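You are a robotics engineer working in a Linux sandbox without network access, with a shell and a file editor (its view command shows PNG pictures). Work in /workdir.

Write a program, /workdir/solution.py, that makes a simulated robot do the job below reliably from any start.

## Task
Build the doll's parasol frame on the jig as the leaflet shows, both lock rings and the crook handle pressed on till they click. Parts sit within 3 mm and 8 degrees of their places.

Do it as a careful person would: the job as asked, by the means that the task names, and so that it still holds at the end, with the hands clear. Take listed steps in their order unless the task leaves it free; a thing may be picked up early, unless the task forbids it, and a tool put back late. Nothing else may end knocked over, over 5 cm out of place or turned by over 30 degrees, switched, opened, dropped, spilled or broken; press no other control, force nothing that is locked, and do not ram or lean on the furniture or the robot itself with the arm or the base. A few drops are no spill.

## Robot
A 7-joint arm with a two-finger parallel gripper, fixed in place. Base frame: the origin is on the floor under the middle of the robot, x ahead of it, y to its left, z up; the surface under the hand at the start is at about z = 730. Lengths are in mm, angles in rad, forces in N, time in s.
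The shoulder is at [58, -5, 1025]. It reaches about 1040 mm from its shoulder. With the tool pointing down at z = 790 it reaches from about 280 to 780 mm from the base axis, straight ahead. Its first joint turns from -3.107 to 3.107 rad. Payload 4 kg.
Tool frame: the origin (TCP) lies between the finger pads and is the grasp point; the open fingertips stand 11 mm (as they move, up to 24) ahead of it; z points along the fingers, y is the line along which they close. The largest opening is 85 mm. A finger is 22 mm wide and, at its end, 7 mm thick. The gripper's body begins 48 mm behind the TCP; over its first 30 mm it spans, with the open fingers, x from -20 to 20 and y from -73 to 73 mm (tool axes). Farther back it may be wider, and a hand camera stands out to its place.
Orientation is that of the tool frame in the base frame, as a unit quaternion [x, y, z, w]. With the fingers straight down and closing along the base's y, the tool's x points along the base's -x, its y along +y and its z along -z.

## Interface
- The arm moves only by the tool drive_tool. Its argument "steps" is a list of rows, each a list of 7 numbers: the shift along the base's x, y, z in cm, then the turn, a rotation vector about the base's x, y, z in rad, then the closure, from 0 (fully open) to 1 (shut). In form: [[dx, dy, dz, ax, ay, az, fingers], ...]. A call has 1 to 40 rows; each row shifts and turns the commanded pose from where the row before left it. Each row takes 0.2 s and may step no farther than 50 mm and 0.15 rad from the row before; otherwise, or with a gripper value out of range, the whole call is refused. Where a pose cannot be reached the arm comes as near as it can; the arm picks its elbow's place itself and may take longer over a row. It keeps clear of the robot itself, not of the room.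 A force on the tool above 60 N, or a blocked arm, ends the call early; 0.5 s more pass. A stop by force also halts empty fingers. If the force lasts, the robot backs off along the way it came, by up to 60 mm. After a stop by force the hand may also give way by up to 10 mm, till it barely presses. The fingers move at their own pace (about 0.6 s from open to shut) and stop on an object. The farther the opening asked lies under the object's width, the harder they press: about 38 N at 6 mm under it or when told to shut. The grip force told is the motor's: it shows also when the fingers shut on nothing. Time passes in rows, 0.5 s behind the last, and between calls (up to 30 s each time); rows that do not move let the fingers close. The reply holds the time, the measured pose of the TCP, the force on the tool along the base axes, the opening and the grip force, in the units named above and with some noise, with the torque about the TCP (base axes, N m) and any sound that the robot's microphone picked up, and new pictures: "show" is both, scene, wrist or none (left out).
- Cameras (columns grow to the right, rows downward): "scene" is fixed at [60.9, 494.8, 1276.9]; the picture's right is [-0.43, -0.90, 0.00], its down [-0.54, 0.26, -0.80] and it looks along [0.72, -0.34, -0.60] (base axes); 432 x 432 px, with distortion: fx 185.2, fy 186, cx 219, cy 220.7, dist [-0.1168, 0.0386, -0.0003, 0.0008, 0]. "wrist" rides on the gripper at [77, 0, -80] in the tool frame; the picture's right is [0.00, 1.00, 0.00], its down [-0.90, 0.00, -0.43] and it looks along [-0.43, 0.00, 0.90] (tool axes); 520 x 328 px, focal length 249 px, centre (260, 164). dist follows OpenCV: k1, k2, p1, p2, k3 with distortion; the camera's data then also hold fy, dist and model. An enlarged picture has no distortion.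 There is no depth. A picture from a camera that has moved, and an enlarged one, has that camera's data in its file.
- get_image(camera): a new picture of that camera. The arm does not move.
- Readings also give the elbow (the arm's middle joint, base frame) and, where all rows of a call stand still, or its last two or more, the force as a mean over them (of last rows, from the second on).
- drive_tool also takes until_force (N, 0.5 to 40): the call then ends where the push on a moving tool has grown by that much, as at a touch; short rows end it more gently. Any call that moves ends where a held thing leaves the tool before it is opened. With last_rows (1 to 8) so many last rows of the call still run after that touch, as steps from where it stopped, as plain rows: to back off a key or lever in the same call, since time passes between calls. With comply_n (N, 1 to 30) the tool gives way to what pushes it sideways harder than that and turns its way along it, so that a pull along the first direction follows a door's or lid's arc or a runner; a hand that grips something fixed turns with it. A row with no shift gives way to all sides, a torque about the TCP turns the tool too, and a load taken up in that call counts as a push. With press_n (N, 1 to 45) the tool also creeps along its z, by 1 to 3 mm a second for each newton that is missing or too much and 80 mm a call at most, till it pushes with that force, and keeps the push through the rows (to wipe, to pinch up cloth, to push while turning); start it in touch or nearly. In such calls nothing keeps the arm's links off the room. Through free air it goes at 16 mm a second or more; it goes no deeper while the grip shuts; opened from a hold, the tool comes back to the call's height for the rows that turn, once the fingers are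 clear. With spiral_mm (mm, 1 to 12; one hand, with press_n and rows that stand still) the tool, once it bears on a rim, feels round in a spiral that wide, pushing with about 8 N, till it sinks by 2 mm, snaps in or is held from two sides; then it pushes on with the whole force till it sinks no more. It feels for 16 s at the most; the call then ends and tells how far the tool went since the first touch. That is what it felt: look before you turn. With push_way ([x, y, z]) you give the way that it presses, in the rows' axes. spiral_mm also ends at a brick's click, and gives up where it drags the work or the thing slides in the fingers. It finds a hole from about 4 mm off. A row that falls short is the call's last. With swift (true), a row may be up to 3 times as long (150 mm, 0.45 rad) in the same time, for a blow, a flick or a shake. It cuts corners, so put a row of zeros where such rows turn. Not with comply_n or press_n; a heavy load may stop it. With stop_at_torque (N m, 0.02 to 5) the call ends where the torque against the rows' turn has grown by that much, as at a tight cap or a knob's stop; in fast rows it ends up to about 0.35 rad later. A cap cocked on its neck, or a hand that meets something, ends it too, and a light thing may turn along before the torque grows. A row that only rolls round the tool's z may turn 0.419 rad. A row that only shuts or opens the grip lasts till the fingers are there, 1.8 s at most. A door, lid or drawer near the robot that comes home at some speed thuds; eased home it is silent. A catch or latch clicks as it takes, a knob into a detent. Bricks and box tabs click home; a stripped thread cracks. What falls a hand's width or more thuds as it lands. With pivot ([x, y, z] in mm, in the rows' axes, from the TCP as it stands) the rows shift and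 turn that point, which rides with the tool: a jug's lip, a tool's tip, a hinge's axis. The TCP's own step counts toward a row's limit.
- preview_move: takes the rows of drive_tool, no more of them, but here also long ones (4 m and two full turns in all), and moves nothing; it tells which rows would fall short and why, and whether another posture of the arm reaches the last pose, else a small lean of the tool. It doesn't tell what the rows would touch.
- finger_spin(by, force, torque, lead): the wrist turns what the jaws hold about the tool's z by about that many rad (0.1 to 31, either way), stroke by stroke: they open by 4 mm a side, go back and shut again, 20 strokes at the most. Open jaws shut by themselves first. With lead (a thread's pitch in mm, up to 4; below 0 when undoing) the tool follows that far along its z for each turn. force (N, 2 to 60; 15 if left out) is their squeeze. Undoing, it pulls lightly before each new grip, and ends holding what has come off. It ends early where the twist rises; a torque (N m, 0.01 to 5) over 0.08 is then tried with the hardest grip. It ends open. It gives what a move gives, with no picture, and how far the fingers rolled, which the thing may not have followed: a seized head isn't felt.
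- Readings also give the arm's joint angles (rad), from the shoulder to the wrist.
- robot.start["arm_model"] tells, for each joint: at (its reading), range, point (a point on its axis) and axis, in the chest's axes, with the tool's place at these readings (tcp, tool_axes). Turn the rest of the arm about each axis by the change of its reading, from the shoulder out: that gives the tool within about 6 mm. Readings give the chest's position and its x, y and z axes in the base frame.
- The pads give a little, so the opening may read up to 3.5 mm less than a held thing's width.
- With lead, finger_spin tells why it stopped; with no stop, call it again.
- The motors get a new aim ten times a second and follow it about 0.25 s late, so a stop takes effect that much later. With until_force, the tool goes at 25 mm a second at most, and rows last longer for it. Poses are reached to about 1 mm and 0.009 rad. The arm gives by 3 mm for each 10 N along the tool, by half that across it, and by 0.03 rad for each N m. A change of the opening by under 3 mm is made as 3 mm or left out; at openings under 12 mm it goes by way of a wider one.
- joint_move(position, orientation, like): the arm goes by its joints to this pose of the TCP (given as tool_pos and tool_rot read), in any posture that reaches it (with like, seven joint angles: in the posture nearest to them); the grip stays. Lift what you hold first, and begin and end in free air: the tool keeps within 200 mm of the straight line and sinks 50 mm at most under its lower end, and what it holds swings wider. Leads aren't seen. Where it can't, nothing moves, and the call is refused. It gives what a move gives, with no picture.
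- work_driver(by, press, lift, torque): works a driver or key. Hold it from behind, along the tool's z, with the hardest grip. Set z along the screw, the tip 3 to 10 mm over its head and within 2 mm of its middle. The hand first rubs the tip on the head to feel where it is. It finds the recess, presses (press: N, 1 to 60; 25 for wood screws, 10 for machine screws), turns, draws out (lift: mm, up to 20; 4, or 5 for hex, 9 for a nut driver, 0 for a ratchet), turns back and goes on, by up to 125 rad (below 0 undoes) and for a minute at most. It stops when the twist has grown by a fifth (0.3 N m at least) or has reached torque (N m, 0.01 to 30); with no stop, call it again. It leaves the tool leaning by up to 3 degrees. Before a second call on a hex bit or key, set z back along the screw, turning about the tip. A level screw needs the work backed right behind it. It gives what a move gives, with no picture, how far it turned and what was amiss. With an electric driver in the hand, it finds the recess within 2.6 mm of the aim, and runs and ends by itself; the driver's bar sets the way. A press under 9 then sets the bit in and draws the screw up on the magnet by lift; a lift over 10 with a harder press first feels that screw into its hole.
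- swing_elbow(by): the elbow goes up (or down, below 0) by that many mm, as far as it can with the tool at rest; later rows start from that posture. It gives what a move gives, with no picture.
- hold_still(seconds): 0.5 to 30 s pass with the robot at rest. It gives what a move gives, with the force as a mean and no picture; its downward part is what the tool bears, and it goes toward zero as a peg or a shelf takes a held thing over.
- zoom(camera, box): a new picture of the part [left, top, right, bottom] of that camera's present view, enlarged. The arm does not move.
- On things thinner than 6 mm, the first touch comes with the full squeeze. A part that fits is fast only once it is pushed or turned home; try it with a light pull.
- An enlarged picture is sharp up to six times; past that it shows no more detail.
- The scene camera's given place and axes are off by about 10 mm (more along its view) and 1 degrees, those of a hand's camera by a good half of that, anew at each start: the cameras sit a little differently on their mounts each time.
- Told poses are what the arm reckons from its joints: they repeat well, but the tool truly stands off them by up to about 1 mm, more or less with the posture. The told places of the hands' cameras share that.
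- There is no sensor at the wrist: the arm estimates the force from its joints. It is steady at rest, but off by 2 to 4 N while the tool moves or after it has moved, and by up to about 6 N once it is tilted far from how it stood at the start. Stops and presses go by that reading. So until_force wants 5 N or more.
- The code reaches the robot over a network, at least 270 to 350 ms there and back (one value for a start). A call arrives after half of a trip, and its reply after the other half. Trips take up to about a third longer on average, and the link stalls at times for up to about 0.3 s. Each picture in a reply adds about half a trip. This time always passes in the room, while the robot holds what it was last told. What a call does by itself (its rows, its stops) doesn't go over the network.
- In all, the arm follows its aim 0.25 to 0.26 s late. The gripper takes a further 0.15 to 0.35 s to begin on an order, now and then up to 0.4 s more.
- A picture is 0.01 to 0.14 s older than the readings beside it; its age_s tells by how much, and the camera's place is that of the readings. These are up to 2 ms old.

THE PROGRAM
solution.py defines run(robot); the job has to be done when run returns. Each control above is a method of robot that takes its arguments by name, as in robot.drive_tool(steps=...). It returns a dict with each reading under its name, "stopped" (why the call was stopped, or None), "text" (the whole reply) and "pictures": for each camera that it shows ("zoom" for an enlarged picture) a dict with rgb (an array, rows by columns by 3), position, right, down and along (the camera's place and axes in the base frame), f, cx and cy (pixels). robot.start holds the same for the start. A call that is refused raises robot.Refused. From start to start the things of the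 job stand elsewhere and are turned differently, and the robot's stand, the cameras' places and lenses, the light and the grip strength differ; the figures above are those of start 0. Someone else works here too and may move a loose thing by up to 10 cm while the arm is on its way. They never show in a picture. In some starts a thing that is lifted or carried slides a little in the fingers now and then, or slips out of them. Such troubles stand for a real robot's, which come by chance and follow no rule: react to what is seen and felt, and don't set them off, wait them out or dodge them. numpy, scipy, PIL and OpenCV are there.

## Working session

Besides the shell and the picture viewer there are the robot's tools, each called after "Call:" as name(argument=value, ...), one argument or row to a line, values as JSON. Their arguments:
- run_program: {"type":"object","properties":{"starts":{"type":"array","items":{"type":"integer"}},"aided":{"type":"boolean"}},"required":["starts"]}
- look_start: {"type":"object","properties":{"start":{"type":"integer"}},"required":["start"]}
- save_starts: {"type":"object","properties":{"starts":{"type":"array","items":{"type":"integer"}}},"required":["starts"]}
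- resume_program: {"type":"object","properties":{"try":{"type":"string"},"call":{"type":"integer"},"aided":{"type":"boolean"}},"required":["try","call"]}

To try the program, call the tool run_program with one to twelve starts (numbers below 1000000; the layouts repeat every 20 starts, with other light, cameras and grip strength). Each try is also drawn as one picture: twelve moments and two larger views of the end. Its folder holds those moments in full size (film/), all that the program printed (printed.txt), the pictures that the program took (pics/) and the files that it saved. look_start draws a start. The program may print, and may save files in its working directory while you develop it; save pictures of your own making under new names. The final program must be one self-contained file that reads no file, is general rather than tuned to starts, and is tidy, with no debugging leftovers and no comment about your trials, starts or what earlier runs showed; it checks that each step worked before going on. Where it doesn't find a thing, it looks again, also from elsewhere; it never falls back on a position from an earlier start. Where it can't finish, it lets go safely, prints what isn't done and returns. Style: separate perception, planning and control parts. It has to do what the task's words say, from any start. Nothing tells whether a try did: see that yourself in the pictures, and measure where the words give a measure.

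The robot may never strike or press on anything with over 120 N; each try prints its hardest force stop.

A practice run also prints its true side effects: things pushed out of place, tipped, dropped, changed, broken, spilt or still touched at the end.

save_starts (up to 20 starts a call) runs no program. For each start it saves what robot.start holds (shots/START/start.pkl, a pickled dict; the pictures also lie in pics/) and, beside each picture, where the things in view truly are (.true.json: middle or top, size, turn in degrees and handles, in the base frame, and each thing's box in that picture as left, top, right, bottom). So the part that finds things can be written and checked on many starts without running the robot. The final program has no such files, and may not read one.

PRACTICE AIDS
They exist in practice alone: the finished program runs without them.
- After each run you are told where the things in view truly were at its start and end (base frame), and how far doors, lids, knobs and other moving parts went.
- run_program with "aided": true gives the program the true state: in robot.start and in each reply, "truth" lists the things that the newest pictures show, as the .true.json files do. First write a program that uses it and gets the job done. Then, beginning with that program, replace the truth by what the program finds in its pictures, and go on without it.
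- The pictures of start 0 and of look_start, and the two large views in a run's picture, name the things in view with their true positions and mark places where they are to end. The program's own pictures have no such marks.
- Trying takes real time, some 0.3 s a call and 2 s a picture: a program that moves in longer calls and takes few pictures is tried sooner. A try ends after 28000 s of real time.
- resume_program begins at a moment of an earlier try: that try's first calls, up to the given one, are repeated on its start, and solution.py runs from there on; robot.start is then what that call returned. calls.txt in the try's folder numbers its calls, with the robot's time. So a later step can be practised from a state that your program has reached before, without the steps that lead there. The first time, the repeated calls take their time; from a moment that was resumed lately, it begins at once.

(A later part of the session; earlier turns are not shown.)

```bash
cd /workdir && cat src/30_finding.py
```

```text
# ======================================================================================
# Perception: finding things
# ======================================================================================

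LEVEL_STEP = 7.0
COLOUR_WEIGHT = 0.35
FIXTURE_SCORE = 0.45


class Chart:
    """A square of the table as the views show it, redrawn as from straight above in cells."""

    def __init__(self, views, middle, half, cell):
        self.views, self.cell = views, cell
        steps = np.arange(-int(half / cell), int(half / cell)) * cell
        self.places = np.stack(np.meshgrid(steps, steps), -1) + middle[:2]
        self.masks = [view.uncovered() for view in views]
        self.slopes = functools.cache(self._slopes)

    def mapping(self, view, height, finer=1):
        """The homography from the cells at this height, each split so many times, to the view's pixels."""
        size = self.cell / finer
        x, y = self.places[0, 0] - (self.cell - size) / 2
        return view.matrix @ inverse(view.camera)[:3] @ [[size, 0, x], [0, size, y], [0, 0, TABLE_Z + height], [0, 0, 1]]

    def warped(self, view, image, height, finer=1):
        size = finer * len(self.places)
        return cv2.warpPerspective(image, self.mapping(view, height, finer), (size, size),
                                   flags=cv2.INTER_LINEAR | cv2.WARP_INVERSE_MAP)

    def blurred(self, view, image, share):
        """The view's image, blurred over this share of a cell."""
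        scale = view.focal / (view.eye[2] - TABLE_Z)
        return cv2.GaussianBlur(image, (0, 0), max(share * self.cell * scale, 0.3))

    def mean(self, images, masks, heights, quorum):
        """For the cells at each height, the mean of the views' images; it fades where under a quorum shows them."""
        total = 0
        for view, image, mask in zip(self.views, images, masks):
            both = self.blurred(view, np.dstack([image * mask, mask]), 0.35)
            total = total + np.array([self.warped(view, both, height) for height in heights])
        return total[..., 0] / np.maximum(total[..., 1], quorum)

    def colours(self, colour, height):
        return self.mean([view.likeness(colour) for view in self.views], self.masks, [height], 0.5)[0]

    def _slopes(self, level):
        """For eight directions, how well an edge across that direction shows in each cell at this level."""
        total = 0
        for view, mask in zip(self.views, self.masks):
            tone = self.warped(view, self.blurred(view, view.tone, 0.3), level * LEVEL_STEP, 2)
            shown = cv2.erode(self.warped(view, mask, level * LEVEL_STEP), np.ones((5, 5)))
            dx, dy = cv2.Scharr(tone, -1, 1, 0) / 32, cv2.Scharr(tone, -1, 0, 1) / 32
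            xx, yy, xy = (dx * dx).sum(2), (dy * dy).sum(2), (dx * dy).sum(2)
            strength, angle = (xx + yy) / (xx + yy + 0.25 ** 2), 0.5 * np.arctan2(2 * xy, xx - yy)
            maps = np.array([cv2.resize(strength * np.cos(angle - k * np.pi / 8) ** 8, shown.shape, interpolation=cv2.INTER_AREA)
                             for k in range(8)], np.float32)
            total = total + (maps - maps.mean(0)) * shown / len(self.views)
        return total

    def footprint(self, points, grown=0.0):
        """The cells that the convex outline of these points covers."""
        mask = np.zeros(self.places.shape[:2], np.uint8)
        outline = cv2.convexHull(np.round(16 * (points[:, :2] - self.places[0, 0]) / self.cell).astype(np.int32))
        cv2.fillConvexPoly(mask, outline, 1, shift=4)
        if grown:
            cv2.polylines(mask, [outline], True, 1, 2 * round(grown / self.cell), shift=4)
        return mask

    def find_fixture(self, fixture):
        """The score and the pose with which the fixture's patch best covers its colour, with table top around it."""
        colours = self.colours(fixture.colour, fixture.level) - self.colours(TABLE_TOP, fixture.level)
        stencil, matches = Chart([], np.zeros(2), norm(fixture.patch).max() + 40, self.cell), []
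        for yaw in np.arange(0, 2 * np.pi / fixture.turns, 2.5 * DEG):
            patch, whole = apply(turn_z(yaw), fixture.patch), apply(turn_z(yaw), fixture.shape.corners)
            inside = stencil.footprint(patch)
            around = stencil.footprint(patch, 20) & ~inside & ~stencil.footprint(whole)
            score = cv2.filter2D(colours, -1, inside / inside.sum() - around / around.sum(), borderType=cv2.BORDER_CONSTANT)
            matches.append((score.max() / 2, level_pose([*self.places.reshape(-1, 2)[score.argmax()], TABLE_Z], yaw)))
        return max(matches, key=lambda match: match[0])

    def table(self):
        """The cells of the table top, with all that stands on it."""
        bare = cv2.morphologyEx((self.colours(TABLE_TOP, 0) > 0.6).astype(np.uint8), cv2.MORPH_OPEN, np.ones((3, 3)))
        _, labels, stats, _ = cv2.connectedComponentsWithStats(bare)
        large = np.flatnonzero(stats[1:, cv2.CC_STAT_AREA] * self.cell ** 2 > 100 ** 2) + 1
        return cv2.erode(self.footprint(self.places[np.isin(labels, large)]) if len(large) else bare, np.ones((3, 3)))

    def inland(self, points):
        """How far these points are from the table's edge."""
        cells = (points[:, :2] - self.places[0, 0]) / self.cell
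        return map_coordinates(self._edge_distances, cells.T[::-1], order=1) * self.cell

    def _edge_distances(self):
        return cv2.distanceTransform(self.table, cv2.DIST_L2, 5)

    def table_in(self, view):
        """The view's pixels that look onto the table."""
        return cv2.warpPerspective(self.table.astype(np.float32), self.mapping(view, 0), tuple(view.size))

    def spots(self, kind, masks):
        """The likeliest places of a part, with their scores, by its colour or any odd one in the pixels not masked."""
        heights = np.arange(4, 100 if isinstance(kind, Rod) else STICK_TOP + 20, LEVEL_STEP)
        images = [part_likeness(view, kind) for view in self.views]
        size = min(kind.radius / 2, 12) / self.cell
        blobs = np.array([(cv2.GaussianBlur(layer, (0, 0), size) - cv2.GaussianBlur(layer, (0, 0), 3 * size)) * (1 - height / 700)
                          for layer, height in zip(self.mean(images, masks, heights, 1.8), heights)])
        spots = []
        while len(spots) < 8 and blobs.max() > 0.015:
            level, row, column = np.unravel_index(blobs.argmax(), blobs.shape)
            place = np.r_[self.places[row, column], TABLE_Z + heights[level]]
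            spots.append((blobs.max(), place))
            for layer, height in zip(blobs, heights):
                for view in self.views:
                    along = place + (view.eye - place) * (height - heights[level]) / (view.eye[2] - place[2])
                    cell = np.round((along[:2] - self.places[0, 0]) / self.cell).astype(int)
                    cv2.circle(layer, tuple(cell.tolist()), round((kind.radius + 15) / self.cell), 0, -1)
        return spots

    def scan(self, shape, pose, yaws, count):
        """For each yaw, the score and pose of the best match of a shape that lies as in the pose, anywhere."""
        points, angles = edges_from_above(shape, pose, count)
        levels = np.round((points[:, 2] - TABLE_Z) / LEVEL_STEP).astype(int)
        reach = int(norm(points[:, :2]).max() / self.cell) + 2
        size = len(self.places) - 2 * reach
        matches = []
        for yaw in yaws:
            cells = np.round(apply(turn_z(yaw), points)[:, :2] / self.cell).astype(int) + reach
            ways = np.round((angles + yaw) * 8 / np.pi).astype(int) % 8
            total = np.zeros((size, size), np.float32)
            for (x, y), way, level in zip(cells, ways, levels):
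                total += self.slopes(level)[way, y:y + size, x:x + size]
            y, x = np.unravel_index(total.argmax(), total.shape)
            matches.append((total[y, x] / len(points), shift(*self.places[y + reach, x + reach]) @ turn_z(yaw) @ pose))
        return matches


def edges_from_above(shape, pose, count):
    """So many points on the edges that show from above, and the bearings of the edges' normals."""
    eye = apply(inverse(pose), pose[:3, 3] + 1e4 * UP)
    edges = shape.outline(eye)
    along = np.diff(apply(pose, edges), axis=1)[:, 0]
    ends = np.cumsum(norm(along[:, :2]) * (np.abs(along[:, 2]) < 2 * norm(along[:, :2])))
    marks = (np.arange(6 * count) + 0.5) * ends[-1] / (6 * count)
    which = np.searchsorted(ends, marks)
    points = edges[which, 1] - ((ends[which] - marks) / norm(along[which, :2]))[:, None] * np.diff(edges[which], axis=1)[:, 0]
    keep = np.flatnonzero(~shape.hides(points, eye, -0.02))
    keep = keep[np.linspace(0, len(keep) - 1, count).astype(int)]
    return apply(pose, points[keep]), bearing(along[which[keep]].T) + np.pi / 2


def part_likeness(view, kind):
    """How well each pixel has one of the part's colours, or at least an odd one, leaving out thin seams between others."""
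    likeness = np.minimum(sum(view.likeness(colour) for colour, _, _ in kind.paint), 1)
    oddness = np.maximum(1 - sum(map(view.likeness, (TABLE_TOP, WOOD, BLUE))), 0)
    return cv2.morphologyEx(likeness + 0.15 * oddness, cv2.MORPH_OPEN, np.ones((2, 2)))


def colour_match(kind, pose, views, others=()):
    """How well the views show the part's colours where it would be, from 0 to 1; hidden points count as a half."""
    match = 0.0
    for colour, points, weight in kind.paint:
        points, values = apply(pose, points), [0.5]
        for view in views:
            pixels = view.project(points)
            shown = view.frames(pixels)
            if others:
                shown[shown] = ~view.hidden(points[shown], others)
            values += list(view.likeness(colour)[tuple(np.round(pixels[shown]).astype(int).T[::-1])])
        match += weight * np.mean(values)
    return match


def judge(part, views, others, reach):
    """Fits the part to the views, and tells how well its edges and its colours agree with them."""
    others = [other for other in others if other is not part]
    fit(views, [part], others, reach * views[0].scale_at(part.middle))
    return part.score + COLOUR_WEIGHT * colour_match(part.kind, part.pose, views, others)


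def find_bar(kind, views, masks, place):
    """The two ends of the straight line near the place along which the views best show the rod's colours."""
    chart, rise = Chart(views, place, kind.tip + 15, 2.0), 2.5
    heights = np.arange(max(place[2] - TABLE_Z - 60, 1), place[2] - TABLE_Z + 60, rise)
    volume = chart.mean([part_likeness(view, kind) for view in views], masks, heights, 1.8)
    origin, scale = np.r_[chart.places[0, 0], TABLE_Z + heights[0]], np.array([chart.cell, chart.cell, rise])
    points = origin + scale * np.argwhere(volume >= 0.7 * volume.max())[:, ::-1]
    random, length = np.random.default_rng(0), 2 * kind.radius
    first, second = points[random.integers(len(points), size=(2, 6000))]
    ends = first[:, None] + unit(second - first)[:, None] * length * ([[0], [1]] - random.random((len(first), 1, 1)))
    for scatter in (3, 2, 1.2, 0.6, 0):
        middles, along = ends.mean(1, keepdims=True), unit(np.diff(ends, axis=1))
        samples = middles + along * length * np.linspace(-0.5, 0.5, 40)[:, None]
        scores = map_coordinates(volume, ((samples - origin) / scale).T[::-1], order=1).mean(0)
        scores *= (norm(along[:, 0]) > 0.5) * np.exp(-(np.maximum(norm(middles[:, 0] - place) - length / 2, 0) / 30) ** 2)
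        best = samples[np.argsort(-scores)[:30]][:, [0, -1]]
        ends = np.repeat(best, 30, 0) + scatter * random.normal(size=(900, 2, 3))
    return best[0]


def poses_on_bar(kind, ends):
    """The ways in which a rod may lie between two ends: either way round, and rolled by any angle."""
    rolls = np.arange(0, 360 if kind.flip_height is None else 180, 22.5) * DEG
    return [(0.0, level_pose(ends.mean(0), bearing(along)) @ turn_y(-np.arcsin(along[2])) @ turn_x(roll) @ shift(-kind.middle[0]))
            for along in (unit(ends[1] - ends[0]), unit(ends[0] - ends[1])) for roll in rolls]


def poses_near(kind, views, place):
    """Poses, with their scores, in which the part's edges match the views: on the table or at about the place's height."""
    cell = 1.0 + kind.radius / 60
    chart = Chart(views, place, 1.7 * kind.radius + 24, cell)
    yaws = np.arange(0, 2 * np.pi, min(15 * DEG, 2 * cell / kind.radius) if kind.turns == 1 else 15 * DEG)
    matches = []
    for lie in kind.lies:
        support = place[2] - TABLE_Z - apply(lie, kind.middle)[2]
        for level in {max(round(support / LEVEL_STEP) + step, 0) for step in (-2, 0, 2)} | ({0} if support < 30 else set()):
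            matches += chart.scan(kind.shape, raised(lie, TABLE_Z + level * LEVEL_STEP), yaws, 70)
    return sorted(matches, key=lambda match: -match[0])[:300]


def best_trial(kind, poses, views, others):
    """The part fitted from the best of these poses, and how well it agrees with the views."""
    slack = slack_for(kind, (3, 2, 2, 0.25, 0.03, 0.03) if isinstance(kind, Rod) else (4, 4, 4, 0.12, 0.12, 0.12))
    results = []
    for pose in poses:
        trial = Part(kind.shape, pose, slack, kind=kind)
        worth = judge(trial, views, others, 2.5)
        sunk = max(TABLE_Z - apply(trial.pose, kind.shape.corners)[:, 2].min(), 0)
        trial.pose = raised(trial.pose, sunk)
        results.append((trial, worth - 0.02 * sunk ** 2))
    return max(results, key=lambda result: result[1] + 0.01 * result[0].evidence)


def mistakable(kind):
    """Sets of moves, in the part's frame, to poses that may be mistaken for the true one."""
    def about_middle(vector):
        return shift(*kind.middle) @ turn(vector) @ shift(*-kind.middle)

    if isinstance(kind, Rod):
        slides = [shift(x) for x in np.arange(-24, 25, 4)]
        rolls = [turn_x(roll * DEG) for roll in range(0, 360 if kind.flip_height is None else 180, 30)]
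        return slides + [about_middle(np.pi * UP) @ slide for slide in slides], rolls, slides[5:8]
    tilts = [about_middle(angle * DEG * axis) for angle in (-14, 14) for axis in np.eye(3)[:2 + (kind.turns > 0)]]
    flips = [about_middle([np.pi, 0, 0])] * (kind.flip_height is None)
    return [np.eye(4), *flips, *tilts], [np.eye(4), *tilts]


def polish(part, views, others):
    """The part in the pose near its present one that agrees best with the views; None if they don't show it."""
    for moves in mistakable(part.kind):
        part, worth = best_trial(part.kind, [part.pose @ move for move in moves], views, others)
    return part if worth > part.kind.agreement else None


def locate(kind, views, place, others):
    """The part as the close views show it near this place, lying in any way; None if they don't show it."""
    if isinstance(kind, Rod):
        masks = [view.uncovered([other for other in others if isinstance(other, Part)]) for view in views]
        matches = poses_on_bar(kind, find_bar(kind, views, masks, place))
    else:
        matches = poses_near(kind, views, place)
    poses = []
    for _, pose in sorted(matches, key=lambda match: -match[0] - COLOUR_WEIGHT * colour_match(kind, match[1], views)):
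        if len(poses) < 10 and all(isinstance(kind, Rod) or apart(kind, pose, other) > 5 for other in poses):
            poses.append(pose)
    part, worth = best_trial(kind, poses, views, others)
    return part if worth > 0.7 * kind.agreement else None


def follow_up(part, view, others):
    """Fits a part that may have slid a little on what it lies on. Tells whether the view shows it."""
    slack = sliding_slack(part, part.pose[2, :3], 2, 0.07)
    slides = (0, 5, -5, 10, -10) if isinstance(part.kind, Rod) else (0,)
    trials = [Part(part.shape, part.pose @ shift(slide), slack, kind=part.kind) for slide in slides]
    worths = [judge(trial, [view], [other for other in others if other is not part], 3) for trial in trials]
    best = np.argmax(worths - 0.004 * np.abs(slides))
    part.pose = trials[best].pose
    return worths[best] > part.kind.agreement


def follow_in_hand(part, view, others, width):
    """Fits a held part that may have slid or turned between the pads."""
    scale, across = view.scale_at(view.tool[:3, 3]), part.pose[1, :3]
    spin = slack_for(part.kind, (0, 0, 0, 0, 0, 0 if isinstance(part.kind, Rod) else 0.1))
    part.slack = sliding_slack(part, across, 0.5, 0.005, 0.3) + spin
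    loose, pads = sliding_slack(part, across, 4, 0.15) + spin, shift(z=fingertip(width) - 4)

    def slid(moves):
        return [shift(x, 0, z) @ pads @ turn_y(angle) @ inverse(pads) @ part.pose for x, z, angle in moves]

    near = slid([(0, 0, 0), (4, 0, 0), (-4, 0, 0), (0, 5, 0), (0, -4, 0)]), loose
    if part.kind is STRETCHER:  # The camera looks at its thin side, where only a slide along it shows well.
        near = [part.pose @ shift(x) for x in (0, 4, -4, 8, -8)], part.slack + (1.5, 0, 0, 0, 0, 0)
    far = slid(itertools.product((-8, 0, 8), (0, 5, 10), (-0.35, -0.17, 0, 0.17, 0.35))), loose
    moved = Body(part.shape, part.pose, in_hand=True)
    for poses, slack in (near, far):
        if moved.score < 0.45:
            moved.slack = slack
            best_fit([view], moved, poses, others, 2.5 * scale)
    fit([view], [part], others, 0.8 * scale)
    if moved.score > part.score + 0.05:
        part.pose = moved.pose


def slack_for(kind, slack):
    """Round parts show no turn about their axis."""
    return np.array(slack, float) * [1, 1, 1, 1, 1, kind.turns > 0]


def sliding_slack(part, normal, slide, spin, firm=0.5):
    """The slack of a part that can slide on a plane and turn on it; the plane's normal is in the part's frame."""
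    return slack_for(part.kind, np.r_[slide + (firm - slide) * normal ** 2, 0.01 + spin * np.abs(normal)])


def apart(kind, first, second):
    """How far a part's points must move to get from one pose to the other, or to a twin of it."""
    sizes = np.ptp(kind.shape.corners, axis=0) / 2
    marks = kind.middle + np.vstack([np.diag(sizes), -np.diag(sizes)])
    if not kind.turns:
        marks = kind.middle + kind.radius * np.array([UP, -UP])
    return min(norm(apply(first, marks) - apply(second @ twin, marks)).max() for twin in kind.twins)
```

```bash
cd /workdir && cat src/40_motion.py
```

```text
# ======================================================================================
# Planning: the arm's postures and its routes
# ======================================================================================

SHOULDER = np.array([60.0, 0.0, 1024.6])
UPPER_ARM, FOREARM, HAND_LENGTH = 420.7, 314.4, 309.5
JOINT_LOW = np.array([-3.05, -0.4, -3.05, 0.035, -3.05, -2.04, -3.05])
JOINT_HIGH = np.array([3.05, 2.2, 3.05, 2.53, 3.05, 2.04, 3.05])
LINKS = ((0, 0, 0), (0, -11.8, UPPER_ARM), (0, 0, 0), (0, 12.8, FOREARM), (0, 0, 0), (0, 0, HAND_LENGTH), (0, 0, 0))
ROW_SHIFT, LOADED_ROW_SHIFT, ROW_TURN = 44.0, 25.0, 0.135
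SAFE_INLAND = 120.0
UNUSABLE = 1e3


def joint_turns(index, angles):
    """The rotations of one joint for a batch of angles, and its axis."""
    c, s, zero, one = np.cos(angles), np.sin(angles), np.zeros_like(angles), np.ones_like(angles)
    if index % 2:
        return np.stack([c, zero, s, zero, one, zero, -s, zero, c], 1).reshape(-1, 3, 3), np.array([0, 1.0, 0])
    sign = 1.0 if index == 0 else -1.0
    return np.stack([c, -sign * s, zero, sign * s, c, zero, zero, zero, one], 1).reshape(-1, 3, 3), sign * UP


def forward(joints):
    """For a batch of postures: the tool's poses, the Jacobians (m, rad) and the elbows."""
    axes, place = np.tile(np.eye(3), (len(joints), 1, 1)), np.tile(SHOULDER, (len(joints), 1))
    hinges, places = [], []
    for index, link in enumerate(LINKS):
        turns, axis = joint_turns(index, joints[:, index])
        hinges.append(axes @ axis)
        places.append(place)
        axes = axes @ turns
        place = place + axes @ np.array(link, float)
    hinges, places = np.stack(hinges, 1), np.stack(places, 1)
    poses = np.tile(np.eye(4), (len(joints), 1, 1))
    poses[:, :3, :3], poses[:, :3, 3] = axes * [-1, -1, 1], place
    jacobians = np.concatenate([np.cross(hinges, place[:, None] - places) / 1000, hinges], 2).transpose(0, 2, 1)
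    return poses, jacobians, places[:, 3]


def wrist_of(pose):
    return pose[:3, 3] - HAND_LENGTH * pose[:3, 2]


def postures(pose):
    """Postures, elbow up, that put the tool near this pose."""
    reach = wrist_of(pose) - SHOULDER
    distance = norm(reach)
    if not 250 < distance < UPPER_ARM + FOREARM - 3:
        return np.zeros((0, 7))
    out = reach / distance
    along = (distance ** 2 + UPPER_ARM ** 2 - FOREARM ** 2) / (2 * distance)
    up = unit(UP - out * out[2])
    swivels = np.linspace(-0.9, 0.9, 13)[:, None]
    elbows = along * out + np.sqrt(UPPER_ARM ** 2 - along ** 2) * (np.cos(swivels) * up + np.sin(swivels) * np.cross(out, up))
    forwards = np.where(elbows[:, :2] @ out[:2] > -40, 1, -1)
    q1 = np.arctan2(elbows[:, 1] * forwards, elbows[:, 0] * forwards)
    q2 = np.arccos(elbows[:, 2] / UPPER_ARM) * forwards
    axes = joint_turns(0, q1)[0] @ joint_turns(1, q2)[0]
    forearm = np.einsum("nij,ni->nj", axes, unit(reach - elbows))
    q3, q4 = np.arctan2(-forearm[:, 1], forearm[:, 0]), np.arccos(forearm[:, 2])
    axes = axes @ joint_turns(2, q3)[0] @ joint_turns(3, q4)[0]
    rest = axes.transpose(0, 2, 1) @ (pose[:3, :3] * [-1, -1, 1])
    q5, q6 = -np.arctan2(rest[:, 1, 2], rest[:, 0, 2]), np.arccos(np.clip(rest[:, 2, 2], -1, 1))
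    q7 = -np.arctan2(rest[:, 2, 1], -rest[:, 2, 0])
    plain = np.c_[q1, q2, q3, q4, q5, q6, q7]
    return np.vstack([plain, np.c_[plain[:, :4], wrap(q5 + np.pi), -q6, wrap(q7 + np.pi)]])


def elbow_offset(poses, elbows):
    """How far each elbow has swung out of the upright plane through the shoulder and the wrist."""
    out = unit((poses[:, :3, 3] - HAND_LENGTH * poses[:, :3, 2] - SHOULDER)[:, :2])
    return np.abs(out[:, 0] * (elbows - SHOULDER)[:, 1] - out[:, 1] * (elbows - SHOULDER)[:, 0])


def strain(joints, poses, jacobians, elbows):
    """How near each posture is to a joint's end, to a singularity, to the robot's body or to the bench."""
    room = np.minimum(joints - JOINT_LOW, JOINT_HIGH - joints)
    ease = np.sqrt(np.maximum(np.linalg.eigvalsh(jacobians @ jacobians.transpose(0, 2, 1))[:, 0], 1e-9))
    cost = 2 * np.sum(np.maximum(1 - room / 0.35, 0) ** 2, 1) + (0.06 / ease) ** 2
    cost += np.maximum(1 - (elbows[:, 2] - SHOULDER[2]) / 200, 0) ** 2 + (elbow_offset(poses, elbows) / 260) ** 4
    return cost + UNUSABLE * ((room.min(1) < 0.06) | (ease < 0.018) | (elbows[:, 2] < SHOULDER[2] + 30))


def track(joints, path):
    """Follows a path of poses from a batch of postures as the arm would: last postures, worst strains."""
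    joints, worst = joints.copy(), np.zeros(len(joints))
    for pose in path:
        for _ in range(6):
            poses, jacobians, elbows = forward(joints)
            turns = Rotation.from_matrix(pose[:3, :3] @ poses[:, :3, :3].transpose(0, 2, 1)).as_rotvec()
            errors = np.c_[(pose[:3, 3] - poses[:, :3, 3]) / 1000, turns]
            if np.all((norm(errors) < 0.004) | (worst >= UNUSABLE)):
                break
            damped = jacobians @ jacobians.transpose(0, 2, 1) + 1e-4 * np.eye(6)
            steps = np.einsum("nij,ni->nj", jacobians, np.linalg.solve(damped, errors[..., None])[..., 0])
            joints += steps * np.minimum(1, 0.3 / np.maximum(np.abs(steps).max(1, keepdims=True), 1e-9))
        worst = np.maximum(worst, strain(joints, poses, jacobians, elbows) + UNUSABLE * (norm(errors) > 0.006))
        if worst.min() >= UNUSABLE:
            break
    return joints, worst


def side_and_slant(pose):
    """Splits a tool's orientation into its camera's bearing and a slant away from straight down."""
    upright = swing(pose[:3, 2], -UP) @ pose
    return yaw_of(upright), rotation_vector(inverse(upright) @ pose)


def blend(start, end, parts, long_way=False, bow=0.0):
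    """Poses between two tool poses. The tool turns about the vertical the short or the long way round,
    and its path bows out to the left by that much."""
    (side0, slant0), (side1, slant1) = side_and_slant(start), side_and_slant(end)
    sweep, chord = wrap(side1 - side0), end[:3, 3] - start[:3, 3]
    sweep -= long_way * 2 * np.pi * np.sign(sweep)
    aside = bow * unit(np.cross(UP, chord))
    return [shift(*(start[:3, 3] + part * chord + 4 * part * (1 - part) * aside)) @ tool_axes(side0 + part * sweep)
            @ turn(slant0 + part * (slant1 - slant0)) for part in parts]


def stretch(start, end, row_shift=ROW_SHIFT, long_way=False, bow=0.0, eased=True):
    """The poses of the rows from one pose to another, starting and ending gently."""
    probe = blend(start, end, (0, 0.02, 0.5, 0.52, 0.98, 1), long_way, bow)
    full = max(50 * np.max([np.divide(gap(a, b), (row_shift, ROW_TURN)) for a, b in zip(probe[::2], probe[1::2])]), 0.01)
    count = int(np.ceil(full + 1.5 * eased))
    speeds = np.minimum(1, (np.minimum(np.arange(count), np.arange(count)[::-1]) + 1) / 2.5) if eased else np.ones(count)
    while speeds.max() * full > speeds.sum():
        speeds = np.insert(speeds, len(speeds) // 2, speeds.max())
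    return blend(start, end, np.cumsum(speeds) / speeds.sum(), long_way, bow)


def along(path, step):
    """Poses, so far apart at most, along a path of straight pieces on which the tool doesn't turn."""
    poses = [path[0]]
    for start, end in zip(path, path[1:]):
        chord = end[:3, 3] - start[:3, 3]
        poses += [shift(*(part * chord)) @ start for part in np.linspace(0, 1, int(np.ceil(norm(chord) / step)) + 1)[1:]]
    return poses


def surface_points(shape, spacing=4.0):
    """Points along a shape's edges and round sides."""
    edges = np.concatenate([shape.outline(eye) for eye in np.diag([1e4, 1e4, 1e4])[:1 + bool(len(shape.barrels))]])
    points = [np.linspace(a, b, int(norm(b - a) / spacing) + 2) for a, b in edges]
    points = np.vstack([*points, shape.corners])
    return points[np.unique(np.round(points / (0.6 * spacing)), axis=0, return_index=True)[1]]


@functools.cache
def skin(shape):
    return surface_points(shape)


class Obstacles:
    """The table and the things on it, as the hand and its load must keep clear of them."""

    def __init__(self, bodies):
        self.bodies = list(bodies)
        self.points = np.vstack([np.zeros((0, 3))] + [apply(body.pose, skin(body.shape)) for body in self.bodies])
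        self.boxes = [apply(body.pose, body.shape.corners) for body in self.bodies]
        self.boxes = [(corners.min(0), corners.max(0)) for corners in self.boxes]

    def room(self, shape, pose, limit=20.0):
        """How far a shape at this pose stays from everything, up to the limit."""
        corners = apply(pose, shape.corners)
        low, high = corners.min(0) - limit, corners.max(0) + limit
        room = min(limit, corners[:, 2].min() - TABLE_Z)
        near = self.points[np.all((self.points > low) & (self.points < high), 1)]
        if len(near):
            room = min(room, shape.clearance(apply(inverse(pose), near), limit).min())
        for body, (start, end) in zip(self.bodies, self.boxes):
            inside = corners[np.all((corners > start - limit) & (corners < end + limit), 1)]
            if len(inside):
                room = min(room, body.shape.clearance(apply(inverse(body.pose), inside), limit).min())
        return room

    def room_on(self, path, carried, limit=20.0, give_up=-np.inf):
        """The least room along a path of tool poses for the bodies that ride with the tool."""
        least = limit
        for pose, body in itertools.product(path, carried):
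            least = min(least, self.room(body.shape, pose @ body.pose, least))
            if least < give_up:
                break
        return least


def hand_bodies(opening):
    """The pads and the rest of the hand."""
    return [Body(shape(round(opening)), np.eye(4), in_hand=True) for shape in (pads_shape, bulk_shape)]


def work_strain(work):
    """The least strain with which any posture gets through these tool poses."""
    starts = postures(work[0])
    return track(starts, along(work, 60))[1].min() if len(starts) else UNUSABLE


def lifted(pose, height, upright):
    """The pose raised to this height, set upright if wanted, and drawn in or out where the arm needs that."""
    if height <= pose[2, 3] and not upright:
        return pose
    farthest = np.clip(norm(wrist_of(pose) - SHOULDER), 700, 720)
    pose = raised(pose, max(height - pose[2, 3], 0))
    if upright:
        pose = shift(*pose[:3, 3]) @ tool_axes(side_and_slant(pose)[0])
    reach = wrist_of(pose) - SHOULDER
    flat = np.clip(norm(reach[:2]), 230, np.sqrt(max(farthest ** 2 - reach[2] ** 2, 230 ** 2)))
    return shift(*(unit(reach[:2]) * flat - reach[:2])) @ pose


@dataclass
class Route:
    """Rows to drive, then (if the posture has to change) a move by the joints, then more rows."""
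    first: list
    swap: tuple = None
    last: list = field(default_factory=list)


def waypoints(start, goal):
    """Pairs of poses to pass after the start and before the goal: first plain ones, from low to high, then scattered ones."""
    lowest, random = max(start[2, 3], goal[2, 3]), np.random.default_rng(0)
    heights = [lowest] + [height for height in TABLE_Z + np.array([90, 130, 180, 240, 290, 340]) if height > lowest + 15]

    def beside(pose, height, scatter):
        return lifted(shift(*random.normal(0, scatter, 2)) @ pose @ turn_z(random.normal(0, scatter / 200)), height, random.random() < 0.5)

    yield [(start, goal)] + [(lifted(start, height, upright), lifted(goal, height, upright))
                             for upright, height in itertools.product((False, True), heights)]
    yield [(beside(start, height, scatter), beside(goal, height, 70)) for scatter in (0, 0, 0, 60, 60) for height in heights]


class RoutePlanner:
    """Finds a free route to the first of the poses `work` that ends in a posture fit for them all."""

    def __init__(self, start, joints, work, obstacles, carried, chart):
        self.start, self.goal, self.work, self.joints = start, work[0], along(work, 60), np.array([joints], float)
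        self.obstacles, self.carried, self.chart = obstacles, carried, chart
        self.load = next((body for body in carried if isinstance(body, Part)), None)
        self.easiest = work_strain(work)
        self.bearable = max(12.0, track(self.joints, [start])[1][0] + 2)

    def best(self):
        for pairs in waypoints(self.start, self.goal):
            pairs = [(above, over) for above, over in pairs if self.free(self.start, above) and self.free(over, self.goal)]
            fallback = None
            for route, good in self.by_rows(pairs):
                if good:
                    return route
                fallback = fallback or route
            route = next(self.by_joints(pairs), fallback)
            if route:
                return route
        return None

    def free(self, first, second, *manner):
        ends = [pose for pose in (first, second) if pose is self.start or pose is self.goal]
        needed = np.clip(0.7 * self.obstacles.room_on(ends, self.carried), 0.5, 12)
        return self.obstacles.room_on(stretch(first, second, 14, *manner, eased=False), self.carried, needed + 1, needed) >= needed

    def rows(self, first, second, *manner):
        return stretch(first, second, LOADED_ROW_SHIFT if self.load else ROW_SHIFT, *manner) if max(gap(first, second)) > 1e-4 else []

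    def over_table(self, path):
        """Whether the load stays well away from the table's edge, as far as the path's ends allow."""
        if not self.load:
            return True
        depths = self.chart.inland(np.array([apply(pose @ self.load.pose, self.load.kind.middle) for pose in [self.start, *path]]))
        return depths.min() > min(depths[0], depths[-1], SAFE_INLAND) - 15

    def by_rows(self, pairs):
        """Routes that keep the posture, and whether each ends in a good one. A load is carried low and round things if it can be."""
        for (above, over), bow, long_way in itertools.product(pairs, (0, 80, -80, 160, -160), (False, True)):
            if bow and not (self.load and above[2, 3] < TABLE_Z + 140):
                continue
            path = self.rows(self.start, above) + self.rows(above, over, long_way, bow) + self.rows(over, self.goal)
            if self.over_table(path):
                arrived, on_way = track(self.joints, path)
                at_work = track(arrived, self.work)[1][0] if on_way[0] < self.bearable else UNUSABLE
                if at_work < max(self.easiest + 1.2, 6) and self.free(above, over, long_way, bow):
                    yield Route(path), at_work < self.easiest + 1.2

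    def by_joints(self, pairs):
        """Routes that change the posture in free air."""
        for above, over in sorted(pairs, key=lambda pair: pair[0][2, 3]):
            first, last, options = self.rows(self.start, above), self.rows(over, self.goal), postures(over)
            risen, rising = track(self.joints, first)
            if rising[0] < self.bearable and len(options):
                options = track(options, [over])[0]
                costs = track(options, [over, *last, *self.work])[1] + 0.15 * np.abs(options - risen).max(1)
                for best in np.argsort(costs)[:3]:
                    sweep = forward(np.linspace(risen[0], options[best], 40))[0]
                    if costs[best] < UNUSABLE and self.obstacles.room_on(sweep, self.carried, 41, 40) >= 40:
                        yield Route(first, (over, options[best]), last)


def way_out(pose, obstacles, carried):
    """The lowest pose straight above this one at which the hand and its load are clear of all things."""
    for height in range(0, 260, 10):
        if obstacles.room_on([raised(pose, height)], carried, 4) >= 3:
            return raised(pose, height)
    return raised(pose, 40)
```

```bash
cd /workdir && cat src/45_handling.py src/50_arm.py
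```

```text
# ======================================================================================
# Planning: grips, the ways to and from the parts' places, and viewpoints
# ======================================================================================

HOVER, LIFT_OFF = 38.0, 3.0
STEEPEST = 62 * DEG
PAD_ROOM, BULK_ROOM = 0.6, 3.0


@dataclass
class Way:
    """How the hand takes or leaves a part that has this pose: its path down, the posture that it needs,
    and the shifts by which it gets the part out."""
    grip: Grip
    pose: np.ndarray
    path: list
    joints: np.ndarray
    cost: float
    exit: tuple = ()


def easiest_posture(tool, joints):
    """What it costs to hold the tool at this pose, coming from these joints, and the posture for it."""
    options = postures(tool) if tool[2, 2] < -np.cos(STEEPEST) else []
    if not len(options):
        return UNUSABLE, joints
    costs = strain(options, *forward(options)) + 0.2 * np.abs(options - joints).max(1)
    return costs.min(), options[costs.argmin()]


def crowding(obstacles, path, opening):
    """What it costs to pass this near to the things around."""
    pads, bulk = hand_bodies(opening)
    poses = along(path, 6)[::-1]
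    if obstacles.room_on(poses, [pads], 2, PAD_ROOM) < PAD_ROOM:
        return UNUSABLE
    room = obstacles.room_on(poses, [bulk], 14, BULK_ROOM)
    return UNUSABLE if room < BULK_ROOM else ((14 - room) / 8) ** 2


def cheapest(ways, extra_cost):
    """The best usable way; extra_cost is slow, and is asked only about ways that may still win."""
    best = None
    for way in sorted(ways, key=lambda way: way.cost):
        if way.cost >= (UNUSABLE if best is None else best.cost - 0.3):
            break
        way.cost += extra_cost(way)
        if way.cost < (UNUSABLE if best is None else best.cost):
            best = way
    return best


def approach(tool):
    """The path down to a grip, along the pads' faces."""
    across = tool[:3, 1]
    return [shift(*(HOVER * unit(UP - across * across[2]))) @ tool, tool]


def ways_at(poses, grip, joints, path_to):
    for pose in poses:
        tool = pose @ grip.pose
        cost, posture = easiest_posture(tool, joints)
        if cost < UNUSABLE:
            yield Way(grip, pose, path_to(tool), posture, cost + 6 * tool[2, 1] ** 2)


def way_to_leave(poses, height, grip, others, joints):
    """The best way to lower a part, held with this grip, from that height into one of the poses."""
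    def extra_cost(way):
        opened = crowding(others, approach(way.path[1]), grip.opening)
        if opened >= UNUSABLE or work_strain(way.path) >= UNUSABLE:
            return UNUSABLE
        return max(opened, crowding(others, way.path, grip.width))

    return cheapest(ways_at(poses, grip, joints, lambda tool: [raised(tool, height), tool]), extra_cost)


def shifted(pose, shifts):
    return [pose] + [shift(*step) @ pose for step in shifts]


def snag(part, obstacles, shifts):
    """How much deeper than at first a part gets into other things as it goes by these shifts."""
    itself = [Body(part.shape, np.eye(4))]
    start = raised(part.pose, LIFT_OFF)
    return max(obstacles.room_on([start], itself, 0) - obstacles.room_on(along(shifted(start, shifts), 4), itself, 0), 0)


def exits(part, obstacles):
    """The ways out for a part, with their costs: straight up or, if something lies over it, after a slide."""
    ways = [(snag(part, obstacles, [80 * UP]), 0, (HOVER * UP,))]
    if ways[0][0] > 0.7:
        slides = [length * heading(angle) for length in (8, 18, 32, 50) for angle in np.arange(0, 360, 30) * DEG]
        slides += [side * length * part.pose[:3, 0] for length in (15, 35, 60) for side in (1, -1) if side * part.pose[2, 0] > -0.1]
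        ways += [(snag(part, obstacles, [slide, slide + 80 * UP]), 1 + norm(slide) / 25,
                  (LIFT_OFF * UP, LIFT_OFF * UP + slide, HOVER * UP + slide)) for slide in slides]
    return sorted(((3 * depth + cost, shifts) for depth, cost, shifts in ways), key=lambda way: way[0])[:6]


class Pickup:
    """The ways to take a part from among the other things, worked out as they are needed."""

    def __init__(self, part, others, joints, play=12.0):
        self.part, self.itself, self.others, self.joints = part, Obstacles([part]), Obstacles(others), joints
        grips = [replace(grip, play=min(grip.play, play)) for grip in part.kind.grips_at(part.pose)]
        self.grips = sorted(grips, key=lambda grip: grip.cost)
        self.exits = exits(part, self.others)
        self.way_with = functools.cache(self._way_with)

    def _way_with(self, grip):
        def extra_cost(way):
            path = approach(raised(way.path[1], grip.sink))
            opened = crowding(self.others, path, grip.opening)
            if opened >= UNUSABLE or crowding(self.itself, way.path, grip.opening) >= UNUSABLE:
                return UNUSABLE
            for cost, way.exit in self.exits:
                shut = crowding(self.others, shifted(path[1], way.exit)[::-1], grip.width)
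                if shut < UNUSABLE and cost < self.exits[0][0] + 3:
                    return max(opened, shut) + cost - self.exits[0][0] + UNUSABLE * (work_strain(way.path) >= UNUSABLE)
            return UNUSABLE

        twins = self.part.kind.twins[:1 if isinstance(self.part.kind, Rod) else None]
        return cheapest(ways_at([self.part.pose @ twin for twin in twins], grip, self.joints, approach), extra_cost)

    def way_to(self, poses, height, suits=None):
        """The way to take the part, with a grip that suits, so that it can be lowered into one of the poses."""
        best, least, misses = None, UNUSABLE, 0
        levels = np.unique(np.round([pose[2] for pose in poses], 3).reshape(-1, 4), axis=0)
        for grip in filter(suits, self.grips):
            if grip.cost > least - 1.5 or misses > 40:
                break
            slants, pads = levels @ grip.pose[:, 2], apply(grip.pose, pads_shape(round(grip.opening)).corners)
            lowest = (pads @ levels[:, :3].T + levels[:, 3]).min(0)
            if not np.any((slants < -np.cos(STEEPEST)) & (lowest > TABLE_Z + PAD_ROOM)):
                continue
            take = self.way_with(grip)
            leave = take and way_to_leave(poses, height, grip, self.others, take.joints)
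            misses += take is not None and leave is None and len(poses) > 2
            if leave and grip.cost + take.cost + leave.cost < least:
                best, least = take, grip.cost + take.cost + leave.cost
        return best


def plan_push(part, others, joints):
    """How the shut fingers can push a part to where there is more room round it. The way's pose is where it ends."""
    obstacles, itself, points = Obstacles(others), Obstacles([part]), apply(part.pose, skin(part.shape))
    floor, pads = points[:, 2].min(), pads_shape(0)
    tall = obstacles.points[obstacles.points[:, 2] > floor + 4]
    ways = []

    def cramp(step):
        return max(min(part.kind.radius, 26) + 30 - norm((tall - part.middle - step)[:, :2]).min(), 0)

    for angle, length in itertools.product(np.arange(0, 360, 22.5) * DEG, (12, 25, 40, 60)):
        step = length * heading(angle)
        if cramp(step) <= max(cramp(0) - 4, 0) and snag(part, obstacles, [step]) < 0.5:
            for quarter, lean in itertools.product(range(4), (0, 20, -20, 40, -40)):
                axes = tool_axes(angle + quarter * np.pi / 2, lean * DEG)
                tool = shift(*part.middle[:2], floor + 1.5) @ axes @ shift(-11 * np.sign(lean), 0, -fingertip(0))
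                cost, posture = easiest_posture(tool, joints)
                ways.append(Way(None, shift(*step) @ part.pose, [tool], posture, cost + cramp(step) / 3 + length / 40 + abs(lean) / 40))

    def extra_cost(way):
        tool, step = way.path[0], way.pose[:3, 3] - part.pose[:3, 3]
        while itself.room(pads, tool, 3) < 2.5 or crowding(itself, approach(tool), 0) >= UNUSABLE:
            tool = shift(*(-1.5 * unit(step))) @ tool
            if gap(tool, way.path[0])[0] > part.kind.radius + 30:
                return UNUSABLE
        way.path = [*approach(tool), shift(*(step + 3 * unit(step))) @ tool]
        return crowding(obstacles, [*way.path, raised(way.path[-1], HOVER)], 0) + UNUSABLE * (work_strain(way.path) >= UNUSABLE)

    return cheapest(ways, extra_cost)


def free_spots(chart, things, near, radius, count=3):
    """Places on the bare table, well within reach and away from its edges and from all things."""
    bare = chart.table.copy()
    for body in things:
        bare &= ~chart.footprint(apply(body.pose, body.shape.corners))
    room = cv2.distanceTransform(bare, cv2.DIST_L2, 5) * chart.cell
    cost = np.abs(norm(chart.places - SHOULDER[:2]) - 500) + 0.15 * norm(chart.places - near[:2]) + 4 * np.maximum(radius + 45 - room, 0)
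    cost[room < radius] = np.inf
    spots = []
    while len(spots) < count and np.isfinite(cost.min()):
        spots.append(np.r_[chart.places.reshape(-1, 2)[cost.argmin()], TABLE_Z])
        cost[norm(chart.places - spots[-1][:2]) < 80] = np.inf
    return spots


def overhangs(rod, slabs, things):
    """Poses in which a rod lies across a slab's edge with its plain end jutting out, rolled just so far that it
    falls upright when let go. Fingers that hold that end by the rod's top and bottom have room beside the slab."""
    poses, obstacles = [], Obstacles(things)
    bed = Shape().box((-8, rod.tip + 4), (-8, 8), (2, 25))
    for fixture, body in slabs:
        for start, end in zip(fixture.patch, np.roll(fixture.patch, -1, 0)):
            for point in np.linspace(start, end, int(norm(end - start) / 10))[2:-2]:
                place = body.pose @ level_pose(point + fixture.level * UP, bearing(end - start) - np.pi / 2) @ shift(25 - rod.tip)
                if 300 < norm(apply(place, rod.middle)[:2] - SHOULDER[:2]) < 660 and obstacles.room(bed, place, 2) > 1:
                    poses += [place @ shift(rod.middle[0]) @ rod.resting(turn_x(roll * DEG)) for roll in (40, -40, 140, -140)
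                              if abs(roll) < 90 or rod.flip_height is not None]
    return poses


def resting_places(kind, chart, fixtures, things):
    """Sets of poses in which a part may be set down for a new grip, the more useful ones first.
    Each comes with a test of the grips that suit it, if not all do."""
    spots = free_spots(chart, things, fixtures[JIG].pose[:3, 3], kind.radius + 25)
    yaws = np.arange(0, 360, 30) * DEG

    def on_table(attitudes, height=0.0):
        twins = kind.twins[::2 if kind.turns == 0 else 1]
        for spot in spots:
            yield [level_pose(spot + height * UP, yaw) @ kind.resting(attitude) @ twin
                   for yaw in yaws for attitude in attitudes for twin in twins], None

    if isinstance(kind, Rod):
        obstacles = Obstacles([thing for thing in things if isinstance(thing, Part)])
        lanes = [fixtures[RACK].pose @ place for held, place in RACK.holds if held is kind]
        lanes = [lane for lane in lanes if obstacles.room(kind.shape, lane, 5) > 4]
        for lane in sorted(lanes, key=lambda lane: norm(lane[:2, 3] - SHOULDER[:2]))[:3]:
            yield [lane @ twin for twin in kind.twins], lambda grip: grip.settled is None
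        yield from on_table([np.eye(4)], 2.0)
        slabs = [(fixture, fixtures[fixture]) for fixture in (BOARD, RACK)]
        yield overhangs(kind, slabs, things), lambda grip: grip.pose[0, 3] > kind.tip - 25
        yield from on_table([turn_x(roll * DEG) for roll in (90, -90, 135, -135)], 3.0)
    elif kind is CROOK:
        for height in (0.0, 6.0):
            yield from on_table([turn_x(np.pi / 2), turn_x(-np.pi / 2)], height)
        yield from on_table([turn_x(roll * DEG) @ turn_z(spin * DEG) for roll in (90, -90) for spin in (50, -50)], 4.0)
    else:
        safe_tilt = 0.6 * np.arctan2(kind.shape.corners[:, 0].max(), kind.middle[2])
        for tilt, height in ((0, 0.0), (0, 6.0), (safe_tilt, 5.0), (np.pi / 2, 0.0)):
            yield from on_table([turn_y(-tilt), turn_x(tilt)][:1 + (kind.turns > 0 and tilt > 0)], height)


def viewpoint(point, distance, side, elevation):
    """The tool's pose that shows the point from that side, a little above the fingers."""
    eye = point + distance * (heading(side) * np.cos(elevation) + UP * np.sin(elevation))
    axes = tool_axes(side, 76 * DEG - elevation)
    return shift(*(eye - apply(axes, NOMINAL_MOUNT[:3, 3]))) @ axes


def plan_view(point, distance, elevation, obstacles, joints, carried, side=None, avoid=()):
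    """A free viewpoint that the arm gets to easily: near the given side, and away from the sides to avoid."""
    ways = []
    for azimuth, slant, farther in itertools.product(np.arange(0, 360, 15) * DEG, (0, 15, -15), (1, 1.25, 1.6)):
        tool = viewpoint(point, farther * distance, azimuth, elevation + slant * DEG)
        cost = abs(slant) / 15 + 12 * (farther - 1) + sum(6 * max(0, 1 - abs(wrap(azimuth - other)) / 1.5) for other in avoid)
        ways.append(Way(None, tool, [tool], joints, cost + (0 if side is None else 4 * wrap(azimuth - side) ** 2)))

    def extra_cost(way):
        cost, eye = easiest_posture(way.pose, joints)[0], apply(way.pose, NOMINAL_MOUNT[:3, 3])
        if cost >= UNUSABLE or obstacles.room_on(way.path, carried, 21, 20) < 20:
            return UNUSABLE
        sight = point + np.linspace(0.2, 1, 25)[:, None] * (eye - point)
        return cost + 1.5 * any(body.shape.clearance(apply(inverse(body.pose), sight), 15).min() < 12 for body in obstacles.bodies)

    best = cheapest(ways, extra_cost)
    return best and best.pose


# ======================================================================================
# Control: the arm, its gripper and its camera
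# ======================================================================================

class Setback(Exception):
    """A step did not go as planned; it may be tried again."""


class Impasse(Exception):
    """The job can't go on."""


class Arm:
    def __init__(self, robot):
        self.robot = robot
        self.lens = Lens()
        self.asked_opening = MAX_OPENING
        self.sounds = []
        self._note(robot.start)
        self.aim = self.pose
        self.lens.note(self.pose, robot.start["pictures"]["wrist"])

    def _note(self, reply):
        self.reply = reply
        self.pose = shift(*reply["tool_pos"])
        self.pose[:3, :3] = Rotation.from_quat(reply["tool_rot"]).as_matrix()
        self.joints = np.array(reply["joint angles"], float)
        self.opening = float(reply["width"])
        self.sounds += [line for line in reply.get("text", "").splitlines() if line.startswith("heard")]

    def _call(self, control, **arguments):
        try:
            self._note(control(**arguments))
        except self.robot.Refused as refusal:
            raise Setback(f"the robot refused a move: {refusal}") from None

    @property
    def clicked(self):
        return any("snap" in sound or "click" in sound for sound in self.sounds)

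    def drive(self, path, **options):
        """Drives a row to each pose of the path. Returns why it stopped short, if it did."""
        closure = float(1 - self.asked_opening / MAX_OPENING)
        for first in range(0, len(path), 40):
            rows, last = [], self.aim
            for pose in path[first:first + 40]:
                turning = rotation_vector(pose[:3, :3] @ last[:3, :3].T)
                rows.append([*map(float, (pose[:3, 3] - last[:3, 3]) / 10), *map(float, turning), closure])
                last = pose
            self._call(self.robot.drive_tool, steps=rows, **options)
            if self.reply["stopped"] or "out of reach" in self.reply["text"]:
                self.aim = self.pose
                return self.reply["stopped"] or "out of reach"
            self.aim = last
        return None

    def move(self, goal, row_shift=ROW_SHIFT):
        """Goes straight to a pose through free air."""
        stopped = self.drive(stretch(self.aim, goal, row_shift))
        if stopped:
            raise Setback(f"the arm stopped on its way: {stopped}")

    def follow(self, route):
        stopped = self.drive(route.first)
        if route.swap and not stopped:
            pose, like = route.swap
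            quaternion = Rotation.from_matrix(pose[:3, :3]).as_quat()
            self._call(self.robot.joint_move, position=pose[:3, 3].tolist(), orientation=quaternion.tolist(), like=like.tolist())
            stopped = self.reply["stopped"]
            self.aim = self.pose if stopped else pose
            stopped = stopped or self.drive(route.last)
        if stopped:
            raise Setback(f"the arm stopped on its way: {stopped}")

    def centre_elbow(self, allowed):
        """Swings the elbow up if it stands farther out to a side than allowed."""
        if elbow_offset(*forward(self.joints[None])[::2])[0] > allowed:
            self._call(self.robot.swing_elbow, by=300)

    def ask_opening(self, opening):
        """Has the fingers go to this opening during the next rows."""
        self.asked_opening = min(opening, MAX_OPENING)

    def set_opening(self, opening):
        self.ask_opening(opening)
        self.drive([self.aim])

    def picture(self, points=None, margin=6.0):
        """A picture from the hand's camera, enlarged to show these points with a margin (mm) round them."""
        box = None if points is None else self._box(np.atleast_2d(points), margin)
        reply = self.robot.get_image(camera="wrist") if box is None else self.robot.zoom(camera="wrist", box=box)
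        picture = reply["pictures"]["wrist" if box is None else "zoom"]
        self.lens.note(self.pose, picture)
        view = View(picture, self.lens, self.opening)
        drift = twist_between(self.aim, view.tool)
        if norm(drift[:3]) < 3:
            self.aim = nudged(self.aim, 0.5 * drift)
        return view

    def _box(self, points, margin):
        whole = self.robot.start["pictures"]["wrist"]
        size = np.array(whole["rgb"].shape[1::-1], float)
        local = apply(inverse(self.aim @ self.lens.told @ self.lens.pose), points)
        depth = np.maximum(local[:, 2:], 30)
        pixels = [whole["cx"], whole["cy"]] + whole["f"] * local[:, :2] / depth
        low = np.clip((pixels - margin * whole["f"] / depth).min(0), 0, size)
        high = np.clip((pixels + margin * whole["f"] / depth).max(0), 0, size)
        share = max(((high - low) / size).max() / 1.1, 1 / 6.6)
        if share > 0.85:
            return None
        corner = np.clip((low + high - share * size) / 2, 0, (1 - share) * size)
        return [int(value) for value in (*corner, *(corner + share * size))]
```

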